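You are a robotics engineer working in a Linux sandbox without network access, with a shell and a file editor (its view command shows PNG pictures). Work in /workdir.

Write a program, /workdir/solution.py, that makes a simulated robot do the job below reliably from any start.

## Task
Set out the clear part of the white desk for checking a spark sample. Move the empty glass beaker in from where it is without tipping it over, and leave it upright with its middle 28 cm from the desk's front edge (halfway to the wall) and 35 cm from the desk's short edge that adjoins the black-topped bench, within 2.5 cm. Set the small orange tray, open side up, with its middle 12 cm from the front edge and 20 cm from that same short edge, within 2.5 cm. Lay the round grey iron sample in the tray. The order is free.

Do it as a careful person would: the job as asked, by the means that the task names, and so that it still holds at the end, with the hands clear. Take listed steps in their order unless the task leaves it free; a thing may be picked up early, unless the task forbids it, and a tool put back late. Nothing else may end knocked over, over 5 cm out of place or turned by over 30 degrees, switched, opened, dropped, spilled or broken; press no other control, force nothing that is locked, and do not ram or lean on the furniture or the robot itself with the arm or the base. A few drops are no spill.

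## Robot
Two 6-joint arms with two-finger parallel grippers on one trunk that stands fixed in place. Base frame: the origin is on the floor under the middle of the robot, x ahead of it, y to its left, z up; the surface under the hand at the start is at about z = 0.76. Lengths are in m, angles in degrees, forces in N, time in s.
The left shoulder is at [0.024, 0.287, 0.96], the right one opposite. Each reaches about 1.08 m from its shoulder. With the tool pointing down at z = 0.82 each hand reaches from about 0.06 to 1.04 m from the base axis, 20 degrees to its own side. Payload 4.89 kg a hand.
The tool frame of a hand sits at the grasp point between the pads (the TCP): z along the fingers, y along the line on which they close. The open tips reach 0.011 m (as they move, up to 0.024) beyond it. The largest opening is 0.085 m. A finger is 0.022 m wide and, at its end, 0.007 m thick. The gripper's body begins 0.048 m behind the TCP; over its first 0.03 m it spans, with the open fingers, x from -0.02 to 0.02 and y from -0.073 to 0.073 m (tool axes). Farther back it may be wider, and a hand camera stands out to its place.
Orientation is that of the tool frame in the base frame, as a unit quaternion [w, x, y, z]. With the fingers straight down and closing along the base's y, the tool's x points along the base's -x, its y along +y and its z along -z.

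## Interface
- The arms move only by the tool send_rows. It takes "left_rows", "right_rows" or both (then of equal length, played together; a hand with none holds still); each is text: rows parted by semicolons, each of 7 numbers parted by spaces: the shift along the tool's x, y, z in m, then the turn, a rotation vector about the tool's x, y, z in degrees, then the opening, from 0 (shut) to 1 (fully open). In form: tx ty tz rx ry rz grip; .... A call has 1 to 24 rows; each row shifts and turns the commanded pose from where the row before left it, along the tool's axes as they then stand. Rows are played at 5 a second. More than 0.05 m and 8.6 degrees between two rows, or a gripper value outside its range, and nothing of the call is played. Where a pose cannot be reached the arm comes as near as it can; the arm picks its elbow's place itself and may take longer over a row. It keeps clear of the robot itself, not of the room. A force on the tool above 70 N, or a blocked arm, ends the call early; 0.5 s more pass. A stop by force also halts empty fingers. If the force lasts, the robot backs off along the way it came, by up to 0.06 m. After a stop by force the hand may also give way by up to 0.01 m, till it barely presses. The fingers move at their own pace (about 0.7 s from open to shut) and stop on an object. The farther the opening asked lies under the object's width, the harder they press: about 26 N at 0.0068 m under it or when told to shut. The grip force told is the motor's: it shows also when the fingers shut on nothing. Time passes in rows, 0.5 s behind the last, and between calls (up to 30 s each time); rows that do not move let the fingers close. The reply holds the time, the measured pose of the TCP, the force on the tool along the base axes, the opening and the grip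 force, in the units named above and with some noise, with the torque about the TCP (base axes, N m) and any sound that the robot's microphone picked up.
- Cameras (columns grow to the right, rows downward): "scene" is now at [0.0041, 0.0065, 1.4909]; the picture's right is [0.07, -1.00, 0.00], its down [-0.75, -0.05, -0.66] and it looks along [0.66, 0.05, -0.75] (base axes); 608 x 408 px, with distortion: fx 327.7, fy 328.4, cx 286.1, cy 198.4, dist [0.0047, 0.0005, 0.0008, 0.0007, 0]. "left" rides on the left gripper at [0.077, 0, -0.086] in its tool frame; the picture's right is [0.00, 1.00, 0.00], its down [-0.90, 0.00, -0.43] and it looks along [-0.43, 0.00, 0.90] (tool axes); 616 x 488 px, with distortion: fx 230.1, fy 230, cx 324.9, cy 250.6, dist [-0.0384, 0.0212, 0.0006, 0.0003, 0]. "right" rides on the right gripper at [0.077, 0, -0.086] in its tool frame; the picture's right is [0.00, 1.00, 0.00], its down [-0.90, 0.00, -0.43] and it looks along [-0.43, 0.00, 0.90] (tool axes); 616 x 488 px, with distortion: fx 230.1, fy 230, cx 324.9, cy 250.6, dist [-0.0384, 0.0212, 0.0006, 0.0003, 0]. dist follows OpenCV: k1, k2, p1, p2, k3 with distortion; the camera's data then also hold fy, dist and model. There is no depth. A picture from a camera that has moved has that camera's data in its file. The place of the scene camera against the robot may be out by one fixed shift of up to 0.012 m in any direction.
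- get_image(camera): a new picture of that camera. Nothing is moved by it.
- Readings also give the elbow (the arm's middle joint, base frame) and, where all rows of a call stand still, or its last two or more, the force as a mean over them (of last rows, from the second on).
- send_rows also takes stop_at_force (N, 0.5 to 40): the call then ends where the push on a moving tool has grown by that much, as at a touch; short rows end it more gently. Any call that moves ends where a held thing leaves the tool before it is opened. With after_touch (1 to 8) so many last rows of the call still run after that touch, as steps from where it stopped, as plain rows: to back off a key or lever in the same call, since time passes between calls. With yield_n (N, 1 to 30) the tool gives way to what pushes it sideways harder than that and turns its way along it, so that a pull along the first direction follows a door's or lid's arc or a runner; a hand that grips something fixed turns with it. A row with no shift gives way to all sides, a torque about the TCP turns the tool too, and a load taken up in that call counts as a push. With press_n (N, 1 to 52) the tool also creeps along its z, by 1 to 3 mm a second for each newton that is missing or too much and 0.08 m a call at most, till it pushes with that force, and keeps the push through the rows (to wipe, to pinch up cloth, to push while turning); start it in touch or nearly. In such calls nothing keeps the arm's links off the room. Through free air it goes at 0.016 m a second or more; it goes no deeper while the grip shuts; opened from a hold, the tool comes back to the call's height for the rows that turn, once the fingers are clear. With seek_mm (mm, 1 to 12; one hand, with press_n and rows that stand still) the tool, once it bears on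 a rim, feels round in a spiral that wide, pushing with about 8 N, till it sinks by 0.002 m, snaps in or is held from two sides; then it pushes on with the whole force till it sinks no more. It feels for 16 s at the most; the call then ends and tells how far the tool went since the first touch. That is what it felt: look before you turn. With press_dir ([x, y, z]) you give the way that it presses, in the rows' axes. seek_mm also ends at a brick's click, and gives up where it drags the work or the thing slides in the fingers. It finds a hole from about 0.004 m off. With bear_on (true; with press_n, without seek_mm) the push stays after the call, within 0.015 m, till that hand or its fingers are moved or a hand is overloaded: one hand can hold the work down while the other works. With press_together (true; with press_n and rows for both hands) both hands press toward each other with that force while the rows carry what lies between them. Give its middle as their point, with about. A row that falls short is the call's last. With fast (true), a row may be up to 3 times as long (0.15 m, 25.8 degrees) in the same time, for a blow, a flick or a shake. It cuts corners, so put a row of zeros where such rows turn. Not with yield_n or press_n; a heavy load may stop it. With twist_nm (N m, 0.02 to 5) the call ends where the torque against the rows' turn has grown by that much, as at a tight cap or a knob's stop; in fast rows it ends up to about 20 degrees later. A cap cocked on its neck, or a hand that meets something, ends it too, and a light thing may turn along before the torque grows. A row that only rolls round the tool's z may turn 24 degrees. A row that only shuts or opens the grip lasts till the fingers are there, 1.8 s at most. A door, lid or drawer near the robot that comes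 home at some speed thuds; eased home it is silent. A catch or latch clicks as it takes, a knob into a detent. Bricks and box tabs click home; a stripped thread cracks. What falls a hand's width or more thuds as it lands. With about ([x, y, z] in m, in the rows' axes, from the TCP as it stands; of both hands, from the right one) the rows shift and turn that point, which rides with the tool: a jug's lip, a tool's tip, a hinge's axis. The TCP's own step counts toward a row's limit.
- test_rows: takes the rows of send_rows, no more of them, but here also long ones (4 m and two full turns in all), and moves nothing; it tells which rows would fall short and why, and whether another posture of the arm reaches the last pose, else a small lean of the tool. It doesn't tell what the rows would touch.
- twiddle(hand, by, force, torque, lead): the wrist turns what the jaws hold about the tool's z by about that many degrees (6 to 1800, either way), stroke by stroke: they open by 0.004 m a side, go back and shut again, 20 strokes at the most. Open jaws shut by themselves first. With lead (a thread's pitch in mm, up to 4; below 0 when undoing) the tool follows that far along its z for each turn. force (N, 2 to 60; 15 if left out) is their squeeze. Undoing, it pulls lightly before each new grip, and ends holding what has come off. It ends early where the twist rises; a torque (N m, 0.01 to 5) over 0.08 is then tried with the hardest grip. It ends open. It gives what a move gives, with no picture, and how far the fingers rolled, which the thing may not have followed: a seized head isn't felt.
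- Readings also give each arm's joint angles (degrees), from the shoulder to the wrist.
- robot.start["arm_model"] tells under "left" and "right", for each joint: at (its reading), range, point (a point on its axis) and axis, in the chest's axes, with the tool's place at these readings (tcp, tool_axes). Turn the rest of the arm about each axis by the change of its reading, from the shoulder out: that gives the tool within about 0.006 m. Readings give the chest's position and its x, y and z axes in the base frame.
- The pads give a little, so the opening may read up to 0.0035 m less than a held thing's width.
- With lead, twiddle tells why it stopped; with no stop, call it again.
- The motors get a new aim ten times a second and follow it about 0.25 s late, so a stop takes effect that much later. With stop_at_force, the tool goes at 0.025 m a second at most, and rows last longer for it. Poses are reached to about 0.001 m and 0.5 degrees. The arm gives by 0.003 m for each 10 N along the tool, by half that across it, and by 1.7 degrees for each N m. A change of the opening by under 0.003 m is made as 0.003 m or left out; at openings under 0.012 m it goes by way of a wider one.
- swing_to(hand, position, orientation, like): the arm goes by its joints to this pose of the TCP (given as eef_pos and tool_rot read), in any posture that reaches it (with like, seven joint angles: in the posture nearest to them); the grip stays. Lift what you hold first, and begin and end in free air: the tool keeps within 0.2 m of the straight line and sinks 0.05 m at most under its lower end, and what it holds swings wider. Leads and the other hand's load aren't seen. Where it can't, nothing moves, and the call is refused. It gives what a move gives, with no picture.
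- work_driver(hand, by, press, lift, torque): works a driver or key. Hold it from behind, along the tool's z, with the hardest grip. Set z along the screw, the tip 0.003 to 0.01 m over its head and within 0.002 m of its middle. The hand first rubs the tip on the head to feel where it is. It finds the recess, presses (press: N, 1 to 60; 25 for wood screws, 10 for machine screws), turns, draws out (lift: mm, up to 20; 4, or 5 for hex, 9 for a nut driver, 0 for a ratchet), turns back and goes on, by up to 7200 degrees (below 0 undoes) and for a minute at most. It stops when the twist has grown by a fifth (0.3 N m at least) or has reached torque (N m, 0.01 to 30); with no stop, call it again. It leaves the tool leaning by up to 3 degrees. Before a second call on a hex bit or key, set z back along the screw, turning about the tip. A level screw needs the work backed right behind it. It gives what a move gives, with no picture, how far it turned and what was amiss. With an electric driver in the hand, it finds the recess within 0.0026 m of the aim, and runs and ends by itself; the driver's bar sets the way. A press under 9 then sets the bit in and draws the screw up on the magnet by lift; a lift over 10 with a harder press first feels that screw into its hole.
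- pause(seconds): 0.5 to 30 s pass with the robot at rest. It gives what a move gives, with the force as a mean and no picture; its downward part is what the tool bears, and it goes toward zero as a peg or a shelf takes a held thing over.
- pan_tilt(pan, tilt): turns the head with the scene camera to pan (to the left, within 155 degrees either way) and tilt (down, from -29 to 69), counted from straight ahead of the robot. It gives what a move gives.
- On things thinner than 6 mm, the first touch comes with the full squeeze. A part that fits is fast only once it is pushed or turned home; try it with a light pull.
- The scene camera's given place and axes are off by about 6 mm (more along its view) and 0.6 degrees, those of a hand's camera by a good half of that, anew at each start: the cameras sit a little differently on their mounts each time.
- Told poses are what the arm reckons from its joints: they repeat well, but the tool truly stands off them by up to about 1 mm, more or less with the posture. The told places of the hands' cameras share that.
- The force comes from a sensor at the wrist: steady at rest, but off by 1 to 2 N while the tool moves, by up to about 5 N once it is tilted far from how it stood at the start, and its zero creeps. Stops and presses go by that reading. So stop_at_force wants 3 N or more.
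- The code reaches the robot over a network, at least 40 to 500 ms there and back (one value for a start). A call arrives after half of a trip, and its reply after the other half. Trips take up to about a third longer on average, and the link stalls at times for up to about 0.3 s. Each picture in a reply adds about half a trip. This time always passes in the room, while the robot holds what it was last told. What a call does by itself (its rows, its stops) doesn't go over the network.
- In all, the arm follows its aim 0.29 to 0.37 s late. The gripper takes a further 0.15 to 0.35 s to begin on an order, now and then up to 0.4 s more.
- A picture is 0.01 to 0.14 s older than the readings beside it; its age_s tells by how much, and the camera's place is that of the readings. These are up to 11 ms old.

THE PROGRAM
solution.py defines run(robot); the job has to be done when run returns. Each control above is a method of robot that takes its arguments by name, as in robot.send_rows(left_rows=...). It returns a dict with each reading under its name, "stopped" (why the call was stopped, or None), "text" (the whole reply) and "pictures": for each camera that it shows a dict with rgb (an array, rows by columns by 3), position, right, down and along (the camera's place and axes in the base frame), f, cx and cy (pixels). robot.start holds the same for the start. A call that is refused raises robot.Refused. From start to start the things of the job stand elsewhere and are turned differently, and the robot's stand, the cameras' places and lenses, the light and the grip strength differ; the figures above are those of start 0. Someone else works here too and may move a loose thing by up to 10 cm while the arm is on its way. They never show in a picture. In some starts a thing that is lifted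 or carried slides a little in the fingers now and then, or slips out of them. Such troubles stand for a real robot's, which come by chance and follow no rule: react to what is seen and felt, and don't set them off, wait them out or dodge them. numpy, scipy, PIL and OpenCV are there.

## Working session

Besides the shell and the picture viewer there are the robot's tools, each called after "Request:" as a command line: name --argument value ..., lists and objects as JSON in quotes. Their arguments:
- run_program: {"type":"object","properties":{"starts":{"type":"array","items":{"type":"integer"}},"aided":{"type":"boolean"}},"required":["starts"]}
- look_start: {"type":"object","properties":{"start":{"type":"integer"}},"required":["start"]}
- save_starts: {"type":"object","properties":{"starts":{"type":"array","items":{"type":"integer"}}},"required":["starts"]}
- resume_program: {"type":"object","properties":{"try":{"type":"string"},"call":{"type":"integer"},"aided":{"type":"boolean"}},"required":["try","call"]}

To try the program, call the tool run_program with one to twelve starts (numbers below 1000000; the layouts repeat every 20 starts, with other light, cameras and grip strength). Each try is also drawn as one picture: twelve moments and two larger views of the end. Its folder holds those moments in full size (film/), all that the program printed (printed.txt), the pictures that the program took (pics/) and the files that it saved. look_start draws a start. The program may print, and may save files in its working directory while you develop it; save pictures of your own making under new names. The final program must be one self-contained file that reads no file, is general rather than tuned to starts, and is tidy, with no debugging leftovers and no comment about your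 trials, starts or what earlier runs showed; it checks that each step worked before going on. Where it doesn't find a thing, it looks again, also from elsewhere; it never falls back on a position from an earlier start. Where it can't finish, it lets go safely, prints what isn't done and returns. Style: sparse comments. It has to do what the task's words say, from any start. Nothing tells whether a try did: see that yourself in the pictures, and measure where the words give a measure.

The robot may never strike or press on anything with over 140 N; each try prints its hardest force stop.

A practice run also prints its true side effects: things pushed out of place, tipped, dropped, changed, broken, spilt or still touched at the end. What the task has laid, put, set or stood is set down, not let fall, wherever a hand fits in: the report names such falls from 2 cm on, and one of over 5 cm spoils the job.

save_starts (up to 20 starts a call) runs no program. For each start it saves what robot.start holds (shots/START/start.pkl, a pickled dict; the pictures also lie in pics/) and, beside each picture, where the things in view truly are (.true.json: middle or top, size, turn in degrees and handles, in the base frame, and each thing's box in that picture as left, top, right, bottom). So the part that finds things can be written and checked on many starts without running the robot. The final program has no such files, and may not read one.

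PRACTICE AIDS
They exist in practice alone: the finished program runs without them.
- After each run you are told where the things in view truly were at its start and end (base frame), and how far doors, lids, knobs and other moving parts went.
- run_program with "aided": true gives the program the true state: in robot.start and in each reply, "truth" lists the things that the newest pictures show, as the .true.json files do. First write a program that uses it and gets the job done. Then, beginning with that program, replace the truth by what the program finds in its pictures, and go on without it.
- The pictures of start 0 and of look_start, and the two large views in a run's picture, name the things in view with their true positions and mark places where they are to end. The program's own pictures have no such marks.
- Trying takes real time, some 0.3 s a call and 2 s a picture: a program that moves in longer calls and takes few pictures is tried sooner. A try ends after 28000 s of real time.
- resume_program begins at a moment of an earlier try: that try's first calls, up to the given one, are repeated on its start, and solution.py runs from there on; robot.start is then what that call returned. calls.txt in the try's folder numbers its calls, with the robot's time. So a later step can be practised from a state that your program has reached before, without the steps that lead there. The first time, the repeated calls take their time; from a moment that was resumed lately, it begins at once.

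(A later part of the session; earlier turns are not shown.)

Request:
run_program --starts '[35,36,38,39,20,21,22,23,24,25,27,29]' --aided true

```text
start 35: the program ran to its end; ended at 116 s after 63 calls; force stops 0; side effects: none; picture: runs/009_start35/film.png
truly, at the start (base frame, m): lab beaker middle [0.525, -0.228, 0.807], turned -95.0 degrees; spectrometer desk top top [0.67, -0.01, 0.76], turned -90.0 degrees; small sample tray middle [0.63, -0.219, 0.772], turned -90.0 degrees; spark sample middle [0.598, -0.038, 0.769], turned 72.0 degrees; keyboard middle [0.61, -0.59, 0.773], turned -87.0 degrees; bench cloth middle [0.463, 0.568, 0.901], its own corners [[0.35, 0.657, 0.901], [0.372, 0.461, 0.901], [0.569, 0.482, 0.901], [0.547, 0.678, 0.901]], 100% lying open
truly, at the end (base frame, m): lab beaker middle [0.721, 0.002, 0.807], turned -95.0 degrees; spectrometer desk top top [0.67, -0.01, 0.76], turned -90.0 degrees; small sample tray middle [0.561, 0.151, 0.772], turned -90.0 degrees; spark sample middle [0.561, 0.15, 0.773], turned 74.0 degrees; bench cloth middle [0.463, 0.568, 0.901], its own corners [[0.35, 0.657, 0.901], [0.372, 0.461, 0.901], [0.569, 0.482, 0.901], [0.547, 0.678, 0.901]], 100% lying open
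Done: beaker and tray stand at their places and the sample lies in the tray.

start 36: the program ran to its end; ended at 142 s after 71 calls; force stops 0; side effects: none; picture: runs/009_start36/film.png
truly, at the start (base frame, m): lab beaker middle [0.543, -0.273, 0.807], turned 55.0 degrees; spectrometer desk top top [0.72, -0.01, 0.76], turned -90.0 degrees; small sample tray middle [0.684, -0.203, 0.772], turned -90.0 degrees; spark sample middle [0.6, 0.018, 0.769], turned -141.0 degrees; bench cloth middle [0.513, 0.568, 0.901], its own corners [[0.4, 0.657, 0.901], [0.421, 0.461, 0.901], [0.619, 0.482, 0.901], [0.597, 0.678, 0.901]], 100% lying open
truly, at the end (base frame, m): lab beaker middle [0.766, -0.008, 0.807], turned 54.0 degrees; spectrometer desk top top [0.72, -0.01, 0.76], turned -90.0 degrees; small sample tray middle [0.609, 0.146, 0.772], turned -91.0 degrees; spark sample middle [0.61, 0.145, 0.773], turned -142.0 degrees; bench cloth middle [0.513, 0.568, 0.901], its own corners [[0.4, 0.657, 0.901], [0.421, 0.461, 0.901], [0.619, 0.482, 0.901], [0.597, 0.678, 0.901]], 100% lying open; metallurgical microscope power switch middle [0.485, 0.75, 0.941], turned to -0.0 degrees (shut 0.0, open 24.0)
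truly, parts that move: metallurgical microscope power switch turns from 0 (shut) to 24 (open) degrees: -0 at the start, -0 to -0 on the way, -0 at the end
Done: beaker and tray stand at their places and the sample lies in the tray.

start 38: the program ran to its end; ended at 136 s after 66 calls; force stops 0; side effects: none; picture: runs/009_start38/film.png
truly, at the start (base frame, m): lab beaker middle [0.649, -0.241, 0.807], turned 38.0 degrees; spectrometer desk top top [0.72, -0.01, 0.76], turned -90.0 degrees; small sample tray middle [0.542, -0.265, 0.772], turned -90.0 degrees; spark sample middle [0.627, -0.092, 0.769], turned 71.0 degrees; keyboard middle [0.66, -0.59, 0.773], turned -87.0 degrees; bench cloth middle [0.513, 0.568, 0.901], its own corners [[0.4, 0.657, 0.901], [0.422, 0.461, 0.901], [0.619, 0.482, 0.901], [0.597, 0.678, 0.901]], 100% lying open
truly, at the end (base frame, m): lab beaker middle [0.771, -0.003, 0.807], turned 37.0 degrees; spectrometer desk top top [0.72, -0.01, 0.76], turned -90.0 degrees; small sample tray middle [0.613, 0.149, 0.772], turned -90.0 degrees; spark sample middle [0.613, 0.148, 0.773], turned 71.0 degrees; bench cloth middle [0.513, 0.568, 0.901], its own corners [[0.4, 0.657, 0.901], [0.422, 0.461, 0.901], [0.619, 0.482, 0.901], [0.597, 0.678, 0.901]], 100% lying open
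truly, parts that move: focus knob turns from 0 (shut) to 270 (open) degrees: 0 at the start, 0 to 0 on the way, 0 at the end
Done: beaker and tray stand at their places and the sample lies in the tray.

start 39: the program ran to its end; ended at 137 s after 66 calls; force stops 0; side effects: none; picture: runs/009_start39/film.png
truly, at the start (base frame, m): lab beaker middle [0.624, -0.219, 0.807], turned 33.0 degrees; spectrometer desk top top [0.72, -0.01, 0.76], turned -90.0 degrees; small sample tray middle [0.787, -0.213, 0.772], turned -90.0 degrees; spark sample middle [0.6, -0.108, 0.769], turned -24.0 degrees; bench cloth middle [0.513, 0.568, 0.901], its own corners [[0.4, 0.657, 0.901], [0.422, 0.461, 0.901], [0.619, 0.482, 0.901], [0.597, 0.678, 0.901]], 100% lying open
truly, at the end (base frame, m): lab beaker middle [0.768, -0.002, 0.807], turned 34.0 degrees; spectrometer desk top top [0.72, -0.01, 0.76], turned -90.0 degrees; small sample tray middle [0.61, 0.15, 0.772], turned -90.0 degrees; spark sample middle [0.611, 0.15, 0.773], turned -24.0 degrees; bench cloth middle [0.513, 0.568, 0.901], its own corners [[0.4, 0.657, 0.901], [0.422, 0.461, 0.901], [0.619, 0.482, 0.901], [0.597, 0.678, 0.901]], 100% lying open
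Done: beaker and tray stand at their places and the sample lies in the tray.

start 20: the program ran to its end; ended at 146 s after 77 calls; force stops 0; side effects: none; picture: runs/009_start20/film.png
truly, at the start (base frame, m): lab beaker middle [0.559, -0.265, 0.807], turned -169.0 degrees; spectrometer desk top top [0.72, -0.01, 0.76], turned -90.0 degrees; small sample tray middle [0.866, -0.041, 0.772], turned -90.0 degrees; spark sample middle [0.649, -0.155, 0.769], turned -151.0 degrees; keyboard middle [0.66, -0.59, 0.773], turned -87.0 degrees; flat monitor middle [0.91, -0.65, 0.92], turned -93.0 degrees
truly, at the end (base frame, m): lab beaker middle [0.773, -0.001, 0.807], turned -169.0 degrees; spectrometer desk top top [0.72, -0.01, 0.76], turned -90.0 degrees; small sample tray middle [0.612, 0.149, 0.772], turned -90.0 degrees; spark sample middle [0.614, 0.15, 0.773], turned -151.0 degrees; bench cloth middle [0.513, 0.568, 0.901], its own corners [[0.4, 0.657, 0.901], [0.422, 0.461, 0.901], [0.619, 0.482, 0.901], [0.597, 0.678, 0.901]], 100% lying open
Trying again: the tray is not where it was.
Done: beaker and tray stand at their places and the sample lies in the tray.

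start 21: the program ran to its end; ended at 140 s after 70 calls; force stops 0; side effects: none; picture: runs/009_start21/film.png
truly, at the start (base frame, m): lab beaker middle [0.566, -0.255, 0.807], turned 16.0 degrees; spectrometer desk top top [0.72, -0.01, 0.76], turned -90.0 degrees; small sample tray middle [0.816, -0.131, 0.772], turned -90.0 degrees; spark sample middle [0.53, -0.17, 0.769], turned -176.0 degrees; bench cloth middle [0.513, 0.568, 0.901], its own corners [[0.4, 0.657, 0.901], [0.421, 0.461, 0.901], [0.619, 0.482, 0.901], [0.597, 0.678, 0.901]], 100% lying open; keyboard middle [0.66, -0.59, 0.773], turned -87.0 degrees
truly, at the end (base frame, m): lab beaker middle [0.768, -0.002, 0.807], turned 15.0 degrees; spectrometer desk top top [0.72, -0.01, 0.76], turned -90.0 degrees; small sample tray middle [0.611, 0.149, 0.772], turned -89.0 degrees; spark sample middle [0.611, 0.149, 0.773], turned -175.0 degrees; bench cloth middle [0.513, 0.568, 0.901], its own corners [[0.4, 0.657, 0.901], [0.421, 0.461, 0.901], [0.619, 0.482, 0.901], [0.597, 0.678, 0.901]], 100% lying open; metallurgical microscope power switch middle [0.485, 0.75, 0.941], turned to -0.0 degrees (shut 0.0, open 24.0)
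truly, parts that move: metallurgical microscope power switch turns from 0 (shut) to 24 (open) degrees: -0 at the start, -0 to -0 on the way, -0 at the end
Trying again: the sample is not where it was.
Done: beaker and tray stand at their places and the sample lies in the tray.

start 22: the program ran to its end; ended at 138 s after 66 calls; force stops 0; side effects: none; picture: runs/009_start22/film.png
truly, at the start (base frame, m): lab beaker middle [0.604, -0.313, 0.807], turned -10.0 degrees; spectrometer desk top top [0.77, -0.06, 0.76], turned -90.0 degrees; small sample tray middle [0.862, -0.276, 0.772], turned -90.0 degrees; spark sample middle [0.696, -0.188, 0.769], turned 141.0 degrees; keyboard middle [0.71, -0.64, 0.773], turned -87.0 degrees; bench cloth middle [0.563, 0.518, 0.901], its own corners [[0.45, 0.607, 0.901], [0.471, 0.411, 0.901], [0.669, 0.432, 0.901], [0.647, 0.628, 0.901]], 100% lying open
truly, at the end (base frame, m): lab beaker middle [0.818, -0.053, 0.807], turned -10.0 degrees; spectrometer desk top top [0.77, -0.06, 0.76], turned -90.0 degrees; small sample tray middle [0.661, 0.096, 0.772], turned -90.0 degrees; spark sample middle [0.663, 0.096, 0.773], turned 141.0 degrees; bench cloth middle [0.563, 0.518, 0.901], its own corners [[0.45, 0.607, 0.901], [0.471, 0.411, 0.901], [0.669, 0.432, 0.901], [0.647, 0.628, 0.901]], 100% lying open
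truly, parts that move: metallurgical microscope power switch turns from 0 (shut) to 24 (open) degrees: -0 at the start, -0 to -0 on the way, -0 at the end; focus knob turns from 0 (shut) to 270 (open) degrees: 0 at the start, 0 to 0 on the way, 0 at the end; metallurgical microscope photo button slides from 0 (shut) to 4 (open) mm: -0 at the start, -0 to -0 on the way, -0 at the end; microscope lamp knob turns from 0 (shut) to 120 (open) degrees: 0 at the start, 0 to 0 on the way, 0 at the end
Done: beaker and tray stand at their places and the sample lies in the tray.

start 23: the program ran to its end; ended at 121 s after 62 calls; force stops 0; side effects: none; picture: runs/009_start23/film.png
truly, at the start (base frame, m): lab beaker middle [0.723, -0.185, 0.807], turned 137.0 degrees; spectrometer desk top top [0.72, -0.01, 0.76], turned -90.0 degrees; small sample tray middle [0.831, -0.19, 0.772], turned -90.0 degrees; spark sample middle [0.605, -0.173, 0.769], turned 176.0 degrees; keyboard middle [0.66, -0.59, 0.773], turned -87.0 degrees; flat monitor middle [0.91, -0.65, 0.92], turned -93.0 degrees
truly, at the end (base frame, m): lab beaker middle [0.772, -0.003, 0.807], turned 137.0 degrees; spectrometer desk top top [0.72, -0.01, 0.76], turned -90.0 degrees; small sample tray middle [0.611, 0.15, 0.772], turned -90.0 degrees; spark sample middle [0.612, 0.15, 0.773], turned 176.0 degrees; bench cloth middle [0.513, 0.568, 0.901], its own corners [[0.4, 0.657, 0.901], [0.422, 0.461, 0.901], [0.619, 0.482, 0.901], [0.597, 0.678, 0.901]], 100% lying open
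Done: beaker and tray stand at their places and the sample lies in the tray.

start 24: the program ran to its end; ended at 119 s after 64 calls; force stops 0; side effects: none; picture: runs/009_start24/film.png
truly, at the start (base frame, m): lab beaker middle [0.673, -0.081, 0.807], turned -153.0 degrees; spectrometer desk top top [0.72, -0.01, 0.76], turned -90.0 degrees; small sample tray middle [0.804, -0.197, 0.772], turned -90.0 degrees; spark sample middle [0.531, -0.101, 0.769], turned -106.0 degrees; keyboard middle [0.66, -0.59, 0.773], turned -87.0 degrees; flat monitor middle [0.91, -0.65, 0.92], turned -93.0 degrees; bench cloth middle [0.513, 0.568, 0.901], its own corners [[0.4, 0.657, 0.901], [0.421, 0.461, 0.901], [0.619, 0.482, 0.901], [0.597, 0.678, 0.901]], 100% lying open
truly, at the end (base frame, m): lab beaker middle [0.768, -0.001, 0.807], turned -153.0 degrees; spectrometer desk top top [0.72, -0.01, 0.76], turned -90.0 degrees; small sample tray middle [0.608, 0.15, 0.772], turned -91.0 degrees; spark sample middle [0.609, 0.151, 0.773], turned -107.0 degrees; bench cloth middle [0.513, 0.568, 0.901], its own corners [[0.4, 0.657, 0.901], [0.421, 0.461, 0.901], [0.619, 0.482, 0.901], [0.597, 0.678, 0.901]], 100% lying open
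Done: beaker and tray stand at their places and the sample lies in the tray.

start 25: the program ran to its end; ended at 118 s after 61 calls; force stops 0; side effects: none; picture: runs/009_start25/film.png
truly, at the start (base frame, m): lab beaker middle [0.693, -0.257, 0.807], turned 97.0 degrees; spectrometer desk top top [0.72, -0.01, 0.76], turned -90.0 degrees; small sample tray middle [0.881, -0.009, 0.772], turned -90.0 degrees; spark sample middle [0.649, -0.153, 0.769], turned 100.0 degrees; bench cloth middle [0.513, 0.568, 0.901], its own corners [[0.4, 0.657, 0.901], [0.422, 0.461, 0.901], [0.619, 0.482, 0.901], [0.597, 0.678, 0.901]], 100% lying open; keyboard middle [0.66, -0.59, 0.773], turned -87.0 degrees
truly, at the end (base frame, m): lab beaker middle [0.769, -0.003, 0.807], turned 97.0 degrees; spectrometer desk top top [0.72, -0.01, 0.76], turned -90.0 degrees; small sample tray middle [0.612, 0.149, 0.772], turned -90.0 degrees; spark sample middle [0.612, 0.149, 0.773], turned 99.0 degrees; bench cloth middle [0.513, 0.568, 0.901], its own corners [[0.4, 0.657, 0.901], [0.422, 0.461, 0.901], [0.619, 0.482, 0.901], [0.597, 0.678, 0.901]], 100% lying open; metallurgical microscope power switch middle [0.485, 0.75, 0.941], turned to -0.0 degrees (shut 0.0, open 24.0); metallurgical microscope photo button middle [0.485, 0.798, 0.946], slid to -0.0 (shut 0.0, open 0.004)
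truly, parts that move: focus knob turns from 0 (shut) to 270 (open) degrees: 0 at the start, 0 to 0 on the way, 0 at the end; metallurgical microscope power switch turns from 0 (shut) to 24 (open) degrees: -0 at the start, -0 to -0 on the way, -0 at the end; metallurgical microscope photo button slides from 0 (shut) to 4 (open) mm: -0 at the start, -0 to -0 on the way, -0 at the end
Done: beaker and tray stand at their places and the sample lies in the tray.

start 27: the program ran to its end; ended at 131 s after 68 calls; force stops 0; side effects: none; picture: runs/009_start27/film.png
truly, at the start (base frame, m): lab beaker middle [0.746, -0.214, 0.807], turned -106.0 degrees; spectrometer desk top top [0.67, -0.06, 0.76], turned -90.0 degrees; small sample tray middle [0.848, -0.252, 0.772], turned -90.0 degrees; spark sample middle [0.54, -0.167, 0.769], turned -59.0 degrees; keyboard middle [0.61, -0.64, 0.773], turned -87.0 degrees
truly, at the end (base frame, m): lab beaker middle [0.719, -0.049, 0.807], turned -106.0 degrees; spectrometer desk top top [0.67, -0.06, 0.76], turned -90.0 degrees; small sample tray middle [0.559, 0.099, 0.772], turned -90.0 degrees; spark sample middle [0.56, 0.099, 0.773], turned -59.0 degrees; bench cloth middle [0.463, 0.518, 0.901], its own corners [[0.35, 0.607, 0.901], [0.371, 0.411, 0.901], [0.569, 0.432, 0.901], [0.547, 0.628, 0.901]], 100% lying open; focus knob middle [0.51, 0.66, 0.948], turned to 0.0 degrees (shut 0.0, open 270.0); metallurgical microscope power switch middle [0.435, 0.7, 0.941], turned to -0.0 degrees (shut 0.0, open 24.0); metallurgical microscope photo button middle [0.434, 0.748, 0.946], slid to -0.0 (shut 0.0, open 0.004); microscope lamp knob middle [0.429, 0.81, 0.94], turned to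 0.0 degrees (shut 0.0, open 120.0)
truly, parts that move: dishes drawer slides from 0 (shut) to 440 (open) mm: 0 at the start, 0 to 0 on the way, 0 at the end; focus knob turns from 0 (shut) to 270 (open) degrees: 0 at the start, 0 to 0 on the way, 0 at the end; metallurgical microscope power switch turns from 0 (shut) to 24 (open) degrees: -0 at the start, -0 to -0 on the way, -0 at the end; metallurgical microscope photo button slides from 0 (shut) to 4 (open) mm: -0 at the start, -0 to -0 on the way, -0 at the end; microscope lamp knob turns from 0 (shut) to 120 (open) degrees: 0 at the start, 0 to 0 on the way, 0 at the end
Trying again: the tray is not where it was.
Done: beaker and tray stand at their places and the sample lies in the tray.

start 29: the program ran to its end; ended at 129 s after 66 calls; force stops 0; side effects: none; picture: runs/009_start29/film.png
truly, at the start (base frame, m): lab beaker middle [0.573, -0.266, 0.807], turned -154.0 degrees; spectrometer desk top top [0.67, -0.01, 0.76], turned -90.0 degrees; small sample tray middle [0.844, -0.175, 0.772], turned -90.0 degrees; spark sample middle [0.511, -0.103, 0.769], turned 11.0 degrees; keyboard middle [0.61, -0.59, 0.773], turned -87.0 degrees
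truly, at the end (base frame, m): lab beaker middle [0.724, -0.001, 0.807], turned -154.0 degrees; spectrometer desk top top [0.67, -0.01, 0.76], turned -90.0 degrees; small sample tray middle [0.56, 0.15, 0.772], turned -90.0 degrees; spark sample middle [0.561, 0.149, 0.773], turned 11.0 degrees; bench cloth middle [0.463, 0.568, 0.901], its own corners [[0.35, 0.657, 0.901], [0.371, 0.461, 0.901], [0.569, 0.482, 0.901], [0.547, 0.678, 0.901]], 100% lying open; focus knob middle [0.51, 0.71, 0.948], turned to 0.0 degrees (shut 0.0, open 270.0); metallurgical microscope power switch middle [0.435, 0.75, 0.941], turned to -0.0 degrees (shut 0.0, open 24.0); metallurgical microscope photo button middle [0.434, 0.798, 0.946], slid to -0.0 (shut 0.0, open 0.004); microscope lamp knob middle [0.429, 0.86, 0.94], turned to 0.0 degrees (shut 0.0, open 120.0)
truly, parts that move: dishes drawer slides from 0 (shut) to 440 (open) mm: 0 at the start, 0 to 0 on the way, 0 at the end; focus knob turns from 0 (shut) to 270 (open) degrees: 0 at the start, 0 to 0 on the way, 0 at the end; metallurgical microscope power switch turns from 0 (shut) to 24 (open) degrees: -0 at the start, -0 to -0 on the way, -0 at the end; metallurgical microscope photo button slides from 0 (shut) to 4 (open) mm: -0 at the start, -0 to -0 on the way, -0 at the end; microscope lamp knob turns from 0 (shut) to 120 (open) degrees: 0 at the start, 0 to 0 on the way, 0 at the end
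Done: beaker and tray stand at their places and the sample lies in the tray.
```

```bash
cd /workdir/dev; python t_all.py '00[89]_*'; cd ../runs; grep -h -i "sound\|heard\|left the tool" 00[789]_*/trace.txt | head -20; echo; cat 009_start36/trace.txt | cut -c1-190
```

```text
beaker ok 137 err mean 1.3 max 5.3
   009_start29 11 miss 1.000 z0.964  [0.037 0.611 0.625]
tray ok 213 err mean 1.5 max 5.2
sample ok 240 err mean 1.4 max 5.9
   008_start12 54 miss 1.000 z0.786  [0.02  0.389 0.438]
   009_start21 56 miss 1.000 z0.786  [0.018 0.444 0.371]
   009_start22 38 FALSE 0.165 z0.823  [0.023 0.556 0.546 0.658 0.648 0.65 ]
   009_start24 51 miss 1.000 z0.786  [0.021 0.472 0.439]
   009_start29 55 miss 1.000 z0.786  [0.018 0.5   0.377]
   009_start35 17 FALSE 0.196 z0.823  [0.02  0.542 0.55  0.645 0.608 0.596]
   009_start38 55 miss 1.000 z0.786  [0.023 0.319 0.51 ]

  #1 t=3.0 l 11  [0.3798, 0.4393, 1.0] w 0.0851 0.1 [0.3, -0.9, -0.4] 
  #2 t=4.5 l 3  [0.3803, 0.4394, 1.0806] w 0.0851 0.1 [0.3, -0.6, -0.7] 
  #3 t=5.8 r 2  [0.5054, -0.2402, 0.9651] w 0.0851 0.0 [-0.3, 0.0, 0.3] 
  #4 t=8.4 r 8  [0.5705, 0.0198, 0.964] w 0.0851 0.1 [-0.3, -0.1, 0.1] 
  #5 picture beaker [0.543, -0.273, 0.807] 55.0 0 tray [0.684, -0.203, 0.772] -90.0 0 sample [0.6, 0.018, 0.769] -141.0 0
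  #6 t=10.5 r 3  [0.6309, 0.0697, 0.9658] w 0.0851 0.1 [-0.3, -0.3, 0.2] 
  #7 picture beaker [0.543, -0.273, 0.807] 55.0 0 tray [0.684, -0.203, 0.772] -90.0 0 sample [0.6, 0.018, 0.769] -141.0 0
  #8 t=13.0 r 5  [0.6341, -0.0853, 0.9651] w 0.0851 0.2 [-0.6, -0.4, 0.1] 
  #9 picture beaker [0.543, -0.273, 0.807] 55.0 0 tray [0.684, -0.203, 0.772] -90.0 0 sample [0.6, 0.018, 0.769] -141.0 0
DESK [0.491  0.3473] -0.86 0.702 mount [-1.3 -2.2  3.6]
  #10 t=14.6 r 1  [0.6344, -0.0842, 0.9649] w 0.0851 0.1 [-0.5, -0.9, 0.3] 
  #11 picture beaker [0.543, -0.273, 0.807] 55.0 0 tray [0.684, -0.203, 0.772] -90.0 0 sample [0.6, 0.018, 0.769] -141.0 0
     seen tray [ 0.6802 -0.2043] 90 sample [0.5984 0.017 ] 0
  #12 t=17.7 r 5  [0.7942, -0.1077, 0.9647] w 0.0851 0.2 [-1.4, -0.9, 0.0] 
  #13 picture beaker [0.543, -0.273, 0.807] 55.0 0 tray [0.684, -0.203, 0.772] -90.0 0 sample [0.6, 0.018, 0.769] -141.0 0
     seen tray [ 0.6822 -0.2026] 89
  #14 t=21.0 r 7  [0.6111, -0.2545, 0.9644] w 0.0851 0.2 [-0.3, 0.0, 0.3] 
  #15 picture beaker [0.543, -0.273, 0.807] 55.0 0 tray [0.684, -0.203, 0.772] -90.0 0 sample [0.6, 0.018, 0.769] -141.0 0
     seen beaker [ 0.5416 -0.2722] 0 tray [ 0.6812 -0.2051] 89 sample [0.5989 0.0155] 0
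MOVE tray from [ 0.681 -0.205] to [0.608 0.145] yaw 89->89 tilt 0 w 0.075 merit 0.0209 cpu 3.6
  #16 t=29.6 r 15  [0.6813, -0.2054, 0.9045] w 0.0851 0.0 [-0.2, 0.1, 0.3] 
  #17 picture beaker [0.543, -0.273, 0.807] 55.0 0 tray [0.684, -0.203, 0.772] -90.0 0 sample [0.6, 0.018, 0.769] -141.0 0
     seen tray [ 0.6852 -0.2037] 89 sample [0.6032 0.0149] 0
  #18 t=32.7 r 6  [0.6853, -0.2038, 0.8244] w 0.0851 0.0 [-0.2, -0.1, 0.5] 
  #19 picture beaker [0.543, -0.273, 0.807] 55.0 0 tray [0.684, -0.203, 0.772] -90.0 0 sample [0.6, 0.018, 0.769] -141.0 0
     seen tray [ 0.6841 -0.2034] 90
  #20 t=35.0 r 1  [0.6842, -0.2036, 0.8244] w 0.0851 0.1 [-0.2, -0.1, 0.2] 
  #21 t=37.9 r 10 F [0.6839, -0.2029, 0.7786] w 0.0851 0.1 [-0.4, 0.0, 0.1] 
  #22 picture beaker [0.543, -0.273, 0.807] 55.0 0 tray [0.684, -0.203, 0.772] -90.0 0 sample [0.6, 0.018, 0.769] -141.0 0
     seen tray [ 0.6839 -0.2025] 89
  #23 t=41.0 r 3  [0.6837, -0.2029, 0.7788] w 0.0749 25.1 [-0.1, -0.1, 0.6] 
  #24 t=42.7 r 4  [0.6844, -0.2039, 0.8021] w 0.0749 25.3 [0.1, -0.1, -0.9] 
  #25 t=47.6 r 20  [0.7159, 0.074, 0.804] w 0.0749 24.9 [-0.2, -0.4, -0.5] 
  #26 t=50.5 r 10  [0.6082, 0.1457, 0.8034] w 0.0749 24.3 [0.5, -0.3, -0.4] 
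  #27 picture beaker [0.543, -0.273, 0.807] 55.0 0 tray [0.608, 0.146, 0.797] -91.0 0 sample [0.6, 0.018, 0.769] -141.0 0
     seen
  #28 t=54.9 r 13 F [0.608, 0.1456, 0.7788] w 0.0749 24.7 [-0.1, 0.4, 0.9] stopped in row 12 (right hand): the force on the tool changed by as much as was asked; the commanded pose now lies 
  #29 t=56.8 r 3  [0.608, 0.1456, 0.7789] w 0.0847 0.0 [0.0, -0.2, 0.4] 
  #30 t=59.9 r 11  [0.6084, 0.1461, 0.905] w 0.0847 0.1 [-0.3, -0.1, -0.6] 
  #31 t=63.7 r 15  [0.6341, -0.0848, 0.9653] w 0.0847 0.1 [-0.7, -0.6, 0.0] 
  #32 picture beaker [0.543, -0.273, 0.807] 55.0 0 tray [0.608, 0.146, 0.772] -91.0 0 sample [0.6, 0.018, 0.769] -141.0 0
     seen tray [0.6082 0.1454] 88 sample [0.5979 0.0169] 0
  #33 t=66.8 r 5  [0.795, -0.1069, 0.9657] w 0.0847 0.1 [-1.2, -0.8, 0.1] 
  #34 picture beaker [0.543, -0.273, 0.807] 55.0 0 tray [0.608, 0.146, 0.772] -91.0 0 sample [0.6, 0.018, 0.769] -141.0 0
     seen
  #35 t=70.2 r 7  [0.6116, -0.2551, 0.9645] w 0.0847 0.0 [-0.4, 0.3, 0.1] 
  #36 picture beaker [0.543, -0.273, 0.807] 55.0 0 tray [0.608, 0.146, 0.772] -91.0 0 sample [0.6, 0.018, 0.769] -141.0 0
     seen beaker [ 0.5418 -0.2716] 0 sample [0.5994 0.0166] 0
MOVE beaker from [ 0.542 -0.272] to [ 0.766 -0.007] yaw 0->0 tilt 0 w 0.071 merit 0.0225 cpu 1.8
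  #37 t=74.7 r 3  [0.5417, -0.2714, 0.9052] w 0.0847 0.1 [0.2, 0.1, 0.1] 
  #38 picture beaker [0.543, -0.273, 0.807] 55.0 0 tray [0.608, 0.146, 0.772] -91.0 0 sample [0.6, 0.018, 0.769] -141.0 0
     seen beaker [ 0.5422 -0.2722] 0 sample [0.5986 0.0143] 0
  #39 t=76.8 r 1  [0.5425, -0.2728, 0.8949] w 0.0847 0.0 [-0.3, -0.2, 0.1] 
  #40 picture beaker [0.543, -0.273, 0.807] 55.0 0 tray [0.608, 0.146, 0.772] -91.0 0 sample [0.6, 0.018, 0.769] -141.0 0
     seen beaker [ 0.5431 -0.2724] 0 sample [0.5996 0.0142] 0
  #41 t=79.0 r 1  [0.5433, -0.2716, 0.8947] w 0.0847 0.0 [-0.1, -0.2, 0.2] 
  #42 t=82.9 r 15 F [0.5434, -0.2733, 0.8228] w 0.0847 0.1 [-0.4, -0.1, 0.2] 
  #43 picture beaker [0.543, -0.273, 0.807] 55.0 0 tray [0.608, 0.146, 0.772] -91.0 0 sample [0.6, 0.018, 0.769] -141.0 0
     seen
  #44 t=85.9 r 3  [0.5434, -0.2733, 0.8233] w 0.0699 24.9 [-0.5, -0.1, 0.2] 
  #45 t=87.6 r 4  [0.5433, -0.2732, 0.848] w 0.0699 24.9 [-0.3, 0.0, -1.3] 
  #46 t=93.3 r 24  [0.7559, -0.0175, 0.8484] w 0.0699 24.4 [-0.2, -0.2, -0.9] 
  #47 t=94.7 r 2  [0.7662, -0.0066, 0.8488] w 0.0699 24.8 [-0.4, -0.3, -0.9] 
  #48 picture beaker [0.766, -0.008, 0.833] 54.0 0 tray [0.608, 0.146, 0.772] -91.0 0 sample [0.6, 0.018, 0.769] -141.0 0
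     seen
  #49 t=99.2 r 13 F [0.7665, -0.0067, 0.8232] w 0.0699 25.0 [-0.3, 0.1, 0.8] stopped in row 13 (right hand): the force on the tool changed by as much as was asked; the commanded pose now lie
  #50 t=101.1 r 3  [0.7665, -0.0067, 0.8232] w 0.0851 0.0 [-0.2, -0.1, 0.5] 
  #51 t=103.4 r 7  [0.7664, -0.0068, 0.9049] w 0.0851 0.0 [-0.3, 0.0, -0.4] 
  #52 t=105.3 r 5  [0.6344, -0.0845, 0.9656] w 0.0851 0.1 [-0.6, -0.7, -0.1] 
  #53 picture beaker [0.766, -0.008, 0.807] 54.0 0 tray [0.608, 0.146, 0.772] -91.0 0 sample [0.6, 0.018, 0.769] -141.0 0
     seen beaker [ 0.7625 -0.0089] 0 tray [0.6078 0.1452] 89 sample [0.5976 0.0167] 0
MOVE sample from [0.598 0.017] to [0.608 0.145] yaw 0->-1 tilt 0 w 0.042 merit 0.0074 cpu 0.8
  #54 t=108.9 r 4  [0.5971, 0.0176, 0.905] w 0.0851 0.1 [-0.4, 0.1, 0.3] 
  #55 picture beaker [0.766, -0.008, 0.807] 54.0 0 tray [0.608, 0.146, 0.772] -91.0 0 sample [0.6, 0.018, 0.769] -141.0 0
     seen tray [0.6076 0.1453] 88 sample [0.5976 0.0179] 0
  #56 t=112.1 r 6  [0.5982, 0.0181, 0.8188] w 0.0623 0.2 [-0.3, -0.2, 0.4] 
  #57 picture beaker [0.766, -0.008, 0.807] 54.0 0 tray [0.608, 0.146, 0.772] -91.0 0 sample [0.6, 0.018, 0.769] -141.0 0
     seen tray [0.6088 0.1459] 88 sample [0.5981 0.0177] 0
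  #58 t=115.1 r 1  [0.5982, 0.0171, 0.8186] w 0.0623 0.0 [-0.4, 0.3, 0.0] 
  #59 t=117.4 r 7 F [0.5978, 0.0178, 0.7854] w 0.0623 0.1 [-0.4, -0.1, 0.5] 
  #60 picture beaker [0.766, -0.008, 0.807] 54.0 0 tray [0.608, 0.146, 0.772] -91.0 0 sample [0.6, 0.018, 0.769] -141.0 0
     seen sample [0.5978 0.0178] 0
  #61 t=120.8 r 3  [0.5978, 0.0178, 0.7858] w 0.0416 24.8 [-0.1, 0.2, 0.6] 
  #62 t=122.9 r 6  [0.5989, 0.0182, 0.8275] w 0.0416 24.7 [-0.2, 0.1, -2.1] 
  #63 t=125.7 r 10  [0.6073, 0.1454, 0.827] w 0.0416 24.9 [-0.3, -0.7, -1.9] 
  #64 picture beaker [0.766, -0.008, 0.807] 54.0 0 tray [0.608, 0.146, 0.772] -91.0 0 sample [0.609, 0.145, 0.81] -142.0 0
     seen tray [0.6079 0.145 ] 89
  #65 t=127.5 r 1  [0.6085, 0.1452, 0.8277] w 0.0416 24.1 [-0.5, -0.5, -1.9] 
  #66 t=132.1 r 20 F [0.6086, 0.1448, 0.7897] w 0.0416 25.1 [-0.2, 0.1, 0.3] stopped in row 18 (right hand): the force on the tool changed by as much as was asked; the commanded pose now lie
  #67 t=134.0 r 3  [0.6086, 0.1448, 0.7897] w 0.0623 0.0 [-0.3, -0.4, 0.2] 
  #68 t=137.0 r 10  [0.608, 0.1447, 0.9049] w 0.0623 0.1 [-0.4, -0.2, -0.4] 
  #69 t=138.9 r 3  [0.6079, 0.1448, 0.9049] w 0.0851 0.0 [-0.3, -0.2, -0.2] 
  #70 t=141.2 r 7  [0.6338, -0.086, 0.9633] w 0.0851 0.1 [-0.8, -0.3, -0.2] 
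  #71 picture beaker [0.766, -0.008, 0.807] 54.0 0 tray [0.609, 0.146, 0.772] -91.0 0 sample [0.61, 0.145, 0.773] -142.0 0
     seen beaker [ 0.7636 -0.009 ] 0 tray [0.6087 0.145 ] 88 sample [0.6107 0.1464] 0
Done: beaker and tray stand at their places and the sample lies in the tray.
```

```bash
cd /workdir/runs; grep -l "left the tool" */trace.txt */printed.txt 2>/dev/null; grep -H "Trying" 00[4567]*/printed.txt | cut -c1-170; for f in $(grep -l "left the tool" */trace.txt); do echo == $f; grep -B4 -A5 "left the tool" $f | cut -c1-200; done | head -70
```

```text
006_start0/trace.txt
006_start0/printed.txt
004_start0/printed.txt:Trying again: stopped in row 7 (right hand): the arm was blocked; the commanded pose is now the measured one.
004_start0/printed.txt:Trying again: stopped in row 2 (right hand): the arm was blocked; the commanded pose is now the measured one.
004_start0/printed.txt:Trying again: stopped in row 2 (right hand): the arm was blocked (hand on something outside); the commanded po
004_start0/printed.txt:Trying again: stopped in row 1 (right hand): the arm was blocked (hand on something outside); the commanded po
004_start0/printed.txt:Trying again: stopped in row 1 (right hand): the arm was blocked (hand on something outside); the commanded po
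004_start0/printed.txt:Trying again: stopped in row 1 (right hand): the arm was blocked (hand on something outside); the commanded po
004_start0/printed.txt:Trying again: stopped in row 1 (right hand): the arm was blocked (hand on something outside); the commanded po
004_start0/printed.txt:Trying again: stopped in row 1 (right hand): the arm was blocked (hand on something outside); the commanded po
004_start0/printed.txt:Trying again: stopped in row 1 (right hand): the arm was blocked (hand on something outside); the commanded po
004_start0/printed.txt:Trying again: stopped in row 1 (right hand): the arm was blocked (hand on something outside); the commanded po
004_start0/printed.txt:Trying again: stopped in row 1 (right hand): the arm was blocked (hand on something outside); the commanded po
004_start0/printed.txt:Trying again: stopped in row 1 (right hand): the arm was blocked (hand on something outside); the commanded po
004_start0/printed.txt:Trying again: stopped in row 1 (right hand): the arm was blocked (hand on something outside); the commanded po
004_start0/printed.txt:Trying again: stopped in row 1 (right hand): the arm was blocked (hand on something outside); the commanded po
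004_start0/printed.txt:Trying again: stopped in row 1 (right hand): the arm was blocked (hand on something outside); the commanded po
004_start0/printed.txt:Trying again: stopped in row 1 (right hand): the arm was blocked (hand on something outside); the commanded po
004_start1/printed.txt:Trying again: stopped in row 7 (right hand): the arm was blocked; the commanded pose is now the measured one.
004_start1/printed.txt:Trying again: stopped in row 2 (right hand): the arm was blocked; the commanded pose is now the measured one.
004_start1/printed.txt:Trying again: stopped in row 2 (right hand): the arm was blocked (hand on something outside); the commanded po
004_start1/printed.txt:Trying again: stopped in row 1 (right hand): the arm was blocked (hand on something outside); the commanded po
004_start1/printed.txt:Trying again: stopped in row 1 (right hand): the arm was blocked (hand on something outside); the commanded po
004_start1/printed.txt:Trying again: stopped in row 1 (right hand): the arm was blocked (hand on something outside); the commanded po
004_start1/printed.txt:Trying again: stopped in row 1 (right hand): the arm was blocked (hand on something outside); the commanded po
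004_start1/printed.txt:Trying again: stopped in row 1 (right hand): the arm was blocked (hand on something outside); the commanded po
004_start1/printed.txt:Trying again: stopped in row 1 (right hand): the arm was blocked (hand on something outside); the commanded po
004_start1/printed.txt:Trying again: stopped in row 1 (right hand): the arm was blocked (hand on something outside); the commanded po
004_start1/printed.txt:Trying again: stopped in row 1 (right hand): the arm was blocked (hand on something outside); the commanded po
004_start1/printed.txt:Trying again: stopped in row 1 (right hand): the arm was blocked (hand on something outside); the commanded po
004_start1/printed.txt:Trying again: stopped in row 1 (right hand): the arm was blocked (hand on something outside); the commanded po
004_start1/printed.txt:Trying again: stopped in row 1 (right hand): the arm was blocked (hand on something outside); the commanded po
004_start1/printed.txt:Trying again: stopped in row 1 (right hand): the arm was blocked; the commanded pose is now the measured one.
004_start1/printed.txt:Trying again: stopped in row 1 (right hand): the arm was blocked; the commanded pose is now the measured one.
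004_start2/printed.txt:Trying again: stopped in row 8 (right hand): the arm was blocked; the commanded pose is now the measured one.
004_start2/printed.txt:Trying again: stopped in row 2 (right hand): the arm was blocked (hand on something outside); the commanded po
004_start2/printed.txt:Trying again: stopped in row 3 (right hand): the arm was blocked (hand on something outside); the commanded po
004_start2/printed.txt:Trying again: stopped in row 3 (right hand): the arm was blocked; the commanded pose is now the measured one.
004_start2/printed.txt:Trying again: stopped in row 2 (right hand): the arm was blocked (hand on something outside); the commanded po
004_start2/printed.txt:Trying again: stopped in row 2 (right hand): the arm was blocked (hand on something outside); the commanded po
004_start2/printed.txt:Trying again: stopped in row 2 (right hand): the arm was blocked; the commanded pose is now the measured one.
004_start2/printed.txt:Trying again: stopped in row 2 (right hand): the arm was blocked; the commanded pose is now the measured one.
004_start2/printed.txt:Trying again: stopped in row 1 (right hand): the arm was blocked (hand on something outside); the commanded po
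004_start2/printed.txt:Trying again: stopped in row 1 (right hand): the arm was blocked (hand on something outside); the commanded po
004_start2/printed.txt:Trying again: stopped in row 1 (right hand): the arm was blocked (hand on something outside); the commanded po
004_start2/printed.txt:Trying again: stopped in row 1 (right hand): the arm was blocked (hand on something outside); the commanded po
004_start2/printed.txt:Trying again: stopped in row 1 (right hand): the arm was blocked (hand on something outside); the commanded po
004_start2/printed.txt:Trying again: stopped in row 1 (right hand): the arm was blocked (hand on something outside); the commanded po
004_start2/printed.txt:Trying again: stopped in row 1 (right hand): the arm was blocked (hand on something outside); the commanded po
004_start2/printed.txt:Trying again: stopped in row 1 (right hand): the arm was blocked (hand on something outside); the commanded po
004_start3/printed.txt:Trying again: stopped in row 7 (right hand): the arm was blocked; the commanded pose is now the measured one.
004_start3/printed.txt:Trying again: stopped in row 2 (right hand): the arm was blocked (hand on something outside); the commanded po
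004_start3/printed.txt:Trying again: stopped in row 2 (right hand): the arm was blocked (hand on something outside); the commanded po
004_start3/printed.txt:Trying again: stopped in row 2 (right hand): the arm was blocked; the commanded pose is now the measured one.
004_start3/printed.txt:Trying again: stopped in row 1 (right hand): the arm was blocked (hand on something outside); the commanded po
004_start3/printed.txt:Trying again: stopped in row 1 (right hand): the arm was blocked (hand on something outside); the commanded po
004_start3/printed.txt:Trying again: stopped in row 1 (right hand): the arm was blocked (hand on something outside); the commanded po
004_start3/printed.txt:Trying again: stopped in row 1 (right hand): the arm was blocked (hand on something outside); the commanded po
004_start3/printed.txt:Trying again: stopped in row 1 (right hand): the arm was blocked (hand on something outside); the commanded po
004_start3/printed.txt:Trying again: stopped in row 1 (right hand): the arm was blocked (hand on something outside); the commanded po
004_start3/printed.txt:Trying again: stopped in row 1 (right hand): the arm was blocked (hand on something outside); the commanded po
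004_start3/printed.txt:Trying again: stopped in row 1 (right hand): the force on the tool passed its limit at 70 N (the readings are 
004_start3/printed.txt:Trying again: stopped in row 1 (right hand): the arm was blocked (hand on something outside); the commanded po
004_start3/printed.txt:Trying again: stopped in row 1 (right hand): the arm was blocked (hand on something outside); the commanded po
004_start3/printed.txt:Trying again: stopped in row 1 (right hand): the force on the tool passed its limit at 70 N (the readings are 
004_start3/printed.txt:Trying again: stopped in row 1 (right hand): the arm was blocked (hand on something outside); the commanded po
004_start4/printed.txt:Trying again: stopped in row 7 (right hand): the arm was blocked; the commanded pose is now the measured one.
004_start4/printed.txt:Trying again: stopped in row 2 (right hand): the arm was blocked; the commanded pose is now the measured one.
004_start4/printed.txt:Trying again: stopped in row 2 (right hand): the arm was blocked; the commanded pose is now the measured one.
004_start4/printed.txt:Trying again: stopped in row 1 (right hand): the arm was blocked; the commanded pose is now the measured one.
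004_start4/printed.txt:Trying again: stopped in row 1 (right hand): the arm was blocked; the commanded pose is now the measured one.
004_start4/printed.txt:Trying again: stopped in row 1 (right hand): the arm was blocked (hand on something outside); the commanded po
004_start4/printed.txt:Trying again: stopped in row 1 (right hand): the arm was blocked (hand on something outside); the commanded po
004_start4/printed.txt:Trying again: stopped in row 1 (right hand): the arm was blocked (hand on something outside); the commanded po
004_start4/printed.txt:Trying again: stopped in row 1 (right hand): the arm was blocked (hand on something outside); the commanded po
004_start4/printed.txt:Trying again: stopped in row 1 (right hand): the arm was blocked (hand on something outside); the commanded po
004_start4/printed.txt:Trying again: stopped in row 1 (right hand): the arm was blocked (hand on something outside); the commanded po
004_start4/printed.txt:Trying again: stopped in row 1 (right hand): the arm was blocked (hand on something outside); the commanded po
004_start4/printed.txt:Trying again: stopped in row 1 (right hand): the arm was blocked (hand on something outside); the commanded po
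004_start4/printed.txt:Trying again: stopped in row 1 (right hand): the arm was blocked (hand on something outside); the commanded po
004_start4/printed.txt:Trying again: stopped in row 1 (right hand): the arm was blocked (hand on something outside); the commanded po
004_start4/printed.txt:Trying again: stopped in row 1 (right hand): the arm was blocked (hand on something outside); the commanded po
004_start5/printed.txt:Trying again: stopped in row 7 (right hand): the arm was blocked; the commanded pose is now the measured one.
004_start5/printed.txt:Trying again: stopped in row 2 (right hand): the arm was blocked; the commanded pose is now the measured one.
004_start5/printed.txt:Trying again: stopped in row 2 (right hand): the arm was blocked (hand on something outside); the commanded po
004_start5/printed.txt:Trying again: stopped in row 1 (right hand): the arm was blocked; the commanded pose is now the measured one.
004_start5/printed.txt:Trying again: stopped in row 1 (right hand): the arm was blocked (hand on something outside); the commanded po
004_start5/printed.txt:Trying again: stopped in row 1 (right hand): the arm was blocked (hand on something outside); the commanded po
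004_start5/printed.txt:Trying again: stopped in row 1 (right hand): the arm was blocked (hand on something outside); the commanded po
004_start5/printed.txt:Trying again: stopped in row 1 (right hand): the arm was blocked (hand on something outside); the commanded po
004_start5/printed.txt:Trying again: stopped in row 1 (right hand): the arm was blocked (hand on something outside); the commanded po
004_start5/printed.txt:Trying again: stopped in row 1 (right hand): the arm was blocked (hand on something outside); the commanded po
004_start5/printed.txt:Trying again: stopped in row 1 (right hand): the arm was blocked; the commanded pose is now the measured one.
004_start5/printed.txt:Trying again: stopped in row 1 (right hand): the arm was blocked (hand on something outside); the commanded po
004_start5/printed.txt:Trying again: stopped in row 1 (right hand): the arm was blocked (hand on something outside); the commanded po
004_start5/printed.txt:Trying again: stopped in row 1 (right hand): the arm was blocked; the commanded pose is now the measured one.
004_start5/printed.txt:Trying again: stopped in row 1 (right hand): the arm was blocked (hand on something outside); the commanded po
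004_start5/printed.txt:Trying again: stopped in row 1 (right hand): the arm was blocked (hand on something outside); the commanded po
006_start0/printed.txt:Trying again: stopped in row 4 (right hand): the held thing left the tool; the commanded pose is now the measu
006_start0/printed.txt:Trying again: stopped in row 6 (right hand): the held thing left the tool; the commanded pose is now the measu
006_start1/printed.txt:Trying again: the tray is not where it was.
007_start13/printed.txt:Trying again: the tray is not where it was.
007_start17/printed.txt:Trying again: the tray is not where it was.
007_start3/printed.txt:Trying again: the sample is not where it was.
007_start4/printed.txt:Trying again: the tray is not where it was.
== 006_start0/trace.txt
  #14 t=26.4 r 1  [0.8658, -0.0413, 0.8242] w 0.0852 0.0 [0.0, 0.3, -0.1] 
  #15 t=29.3 r 10 F [0.8657, -0.0413, 0.7785] w 0.0852 0.0 [0.3, -0.1, 0.0] 
  #16 picture beaker [0.559, -0.265, 0.807] -169.0 0 tray [0.866, -0.041, 0.772] -90.0 0 sample [0.649, -0.155, 0.769] -151.0 0
  #17 t=31.6 r 3  [0.8656, -0.0413, 0.779] w 0.0749 25.3 [0.0, -0.1, -0.2] 
  #18 t=33.6 r 4  [0.8662, -0.0411, 0.8035] w 0.0631 0.1 [0.2, -0.1, -0.3] stopped in row 4 (right hand): the held thing left the tool; the commanded pose is now the measured one
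Trying again: stopped in row 4 (right hand): the held thing left the tool; the commanded pose is now the measured one.
  #19 t=35.8 r 3  [0.8662, -0.0411, 0.8035] w 0.0852 0.0 [0.2, -0.4, -0.2] 
  #20 t=38.5 r 9  [0.8659, -0.0407, 0.9049] w 0.0852 0.1 [0.3, -0.2, -0.3] 
  #21 t=42.7 r 16  [0.6453, -0.0807, 0.9649] w 0.0852 0.0 [0.7, -0.3, -1.0] 
  #22 picture beaker [0.559, -0.265, 0.807] -169.0 0 tray [0.866, -0.04, 0.772] -90.0 0 sample [0.649, -0.155, 0.769] -151.0 0
     seen beaker [ 0.559 -0.265] 0 tray [ 0.866 -0.04 ] -90 sample [ 0.649 -0.155] 0
--
  #60 t=122.3 r 1  [0.6482, -0.1554, 0.8183] w 0.0624 0.1 [0.1, 0.2, 0.0] 
  #61 t=124.7 r 7 F [0.6489, -0.1545, 0.7858] w 0.0624 0.1 [0.2, -0.1, -0.2] 
  #62 picture beaker [0.775, 0.001, 0.807] -168.0 0 tray [0.615, 0.15, 0.772] -90.0 0 sample [0.649, -0.155, 0.769] -151.0 0
  #63 t=128.0 r 3  [0.649, -0.1545, 0.786] w 0.0413 25.7 [0.0, 0.0, 0.4] 
  #64 t=130.1 r 6  [0.6491, -0.1545, 0.8278] w 0.0305 0.0 [-0.1, 0.2, -0.7] stopped in row 6 (right hand): the held thing left the tool; the commanded pose is now the measured one
Trying again: stopped in row 6 (right hand): the held thing left the tool; the commanded pose is now the measured one.
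  #65 t=132.0 r 3  [0.6491, -0.1545, 0.8279] w 0.0624 0.1 [-0.3, 0.2, -0.6] 
  #66 t=134.4 r 7  [0.649, -0.1545, 0.905] w 0.0624 0.0 [0.3, 0.4, -0.9] 
  #67 t=136.5 r 3  [0.649, -0.1545, 0.905] w 0.0852 0.2 [0.2, 0.4, -1.1] 
  #68 t=138.1 r 3  [0.6445, -0.0801, 0.9653] w 0.0852 0.1 [0.5, -0.1, -0.8] 
  #69 picture beaker [0.775, 0.001, 0.807] -168.0 0 tray [0.615, 0.15, 0.772] -90.0 0 sample [0.647, -0.154, 0.769] -144.0 0
```

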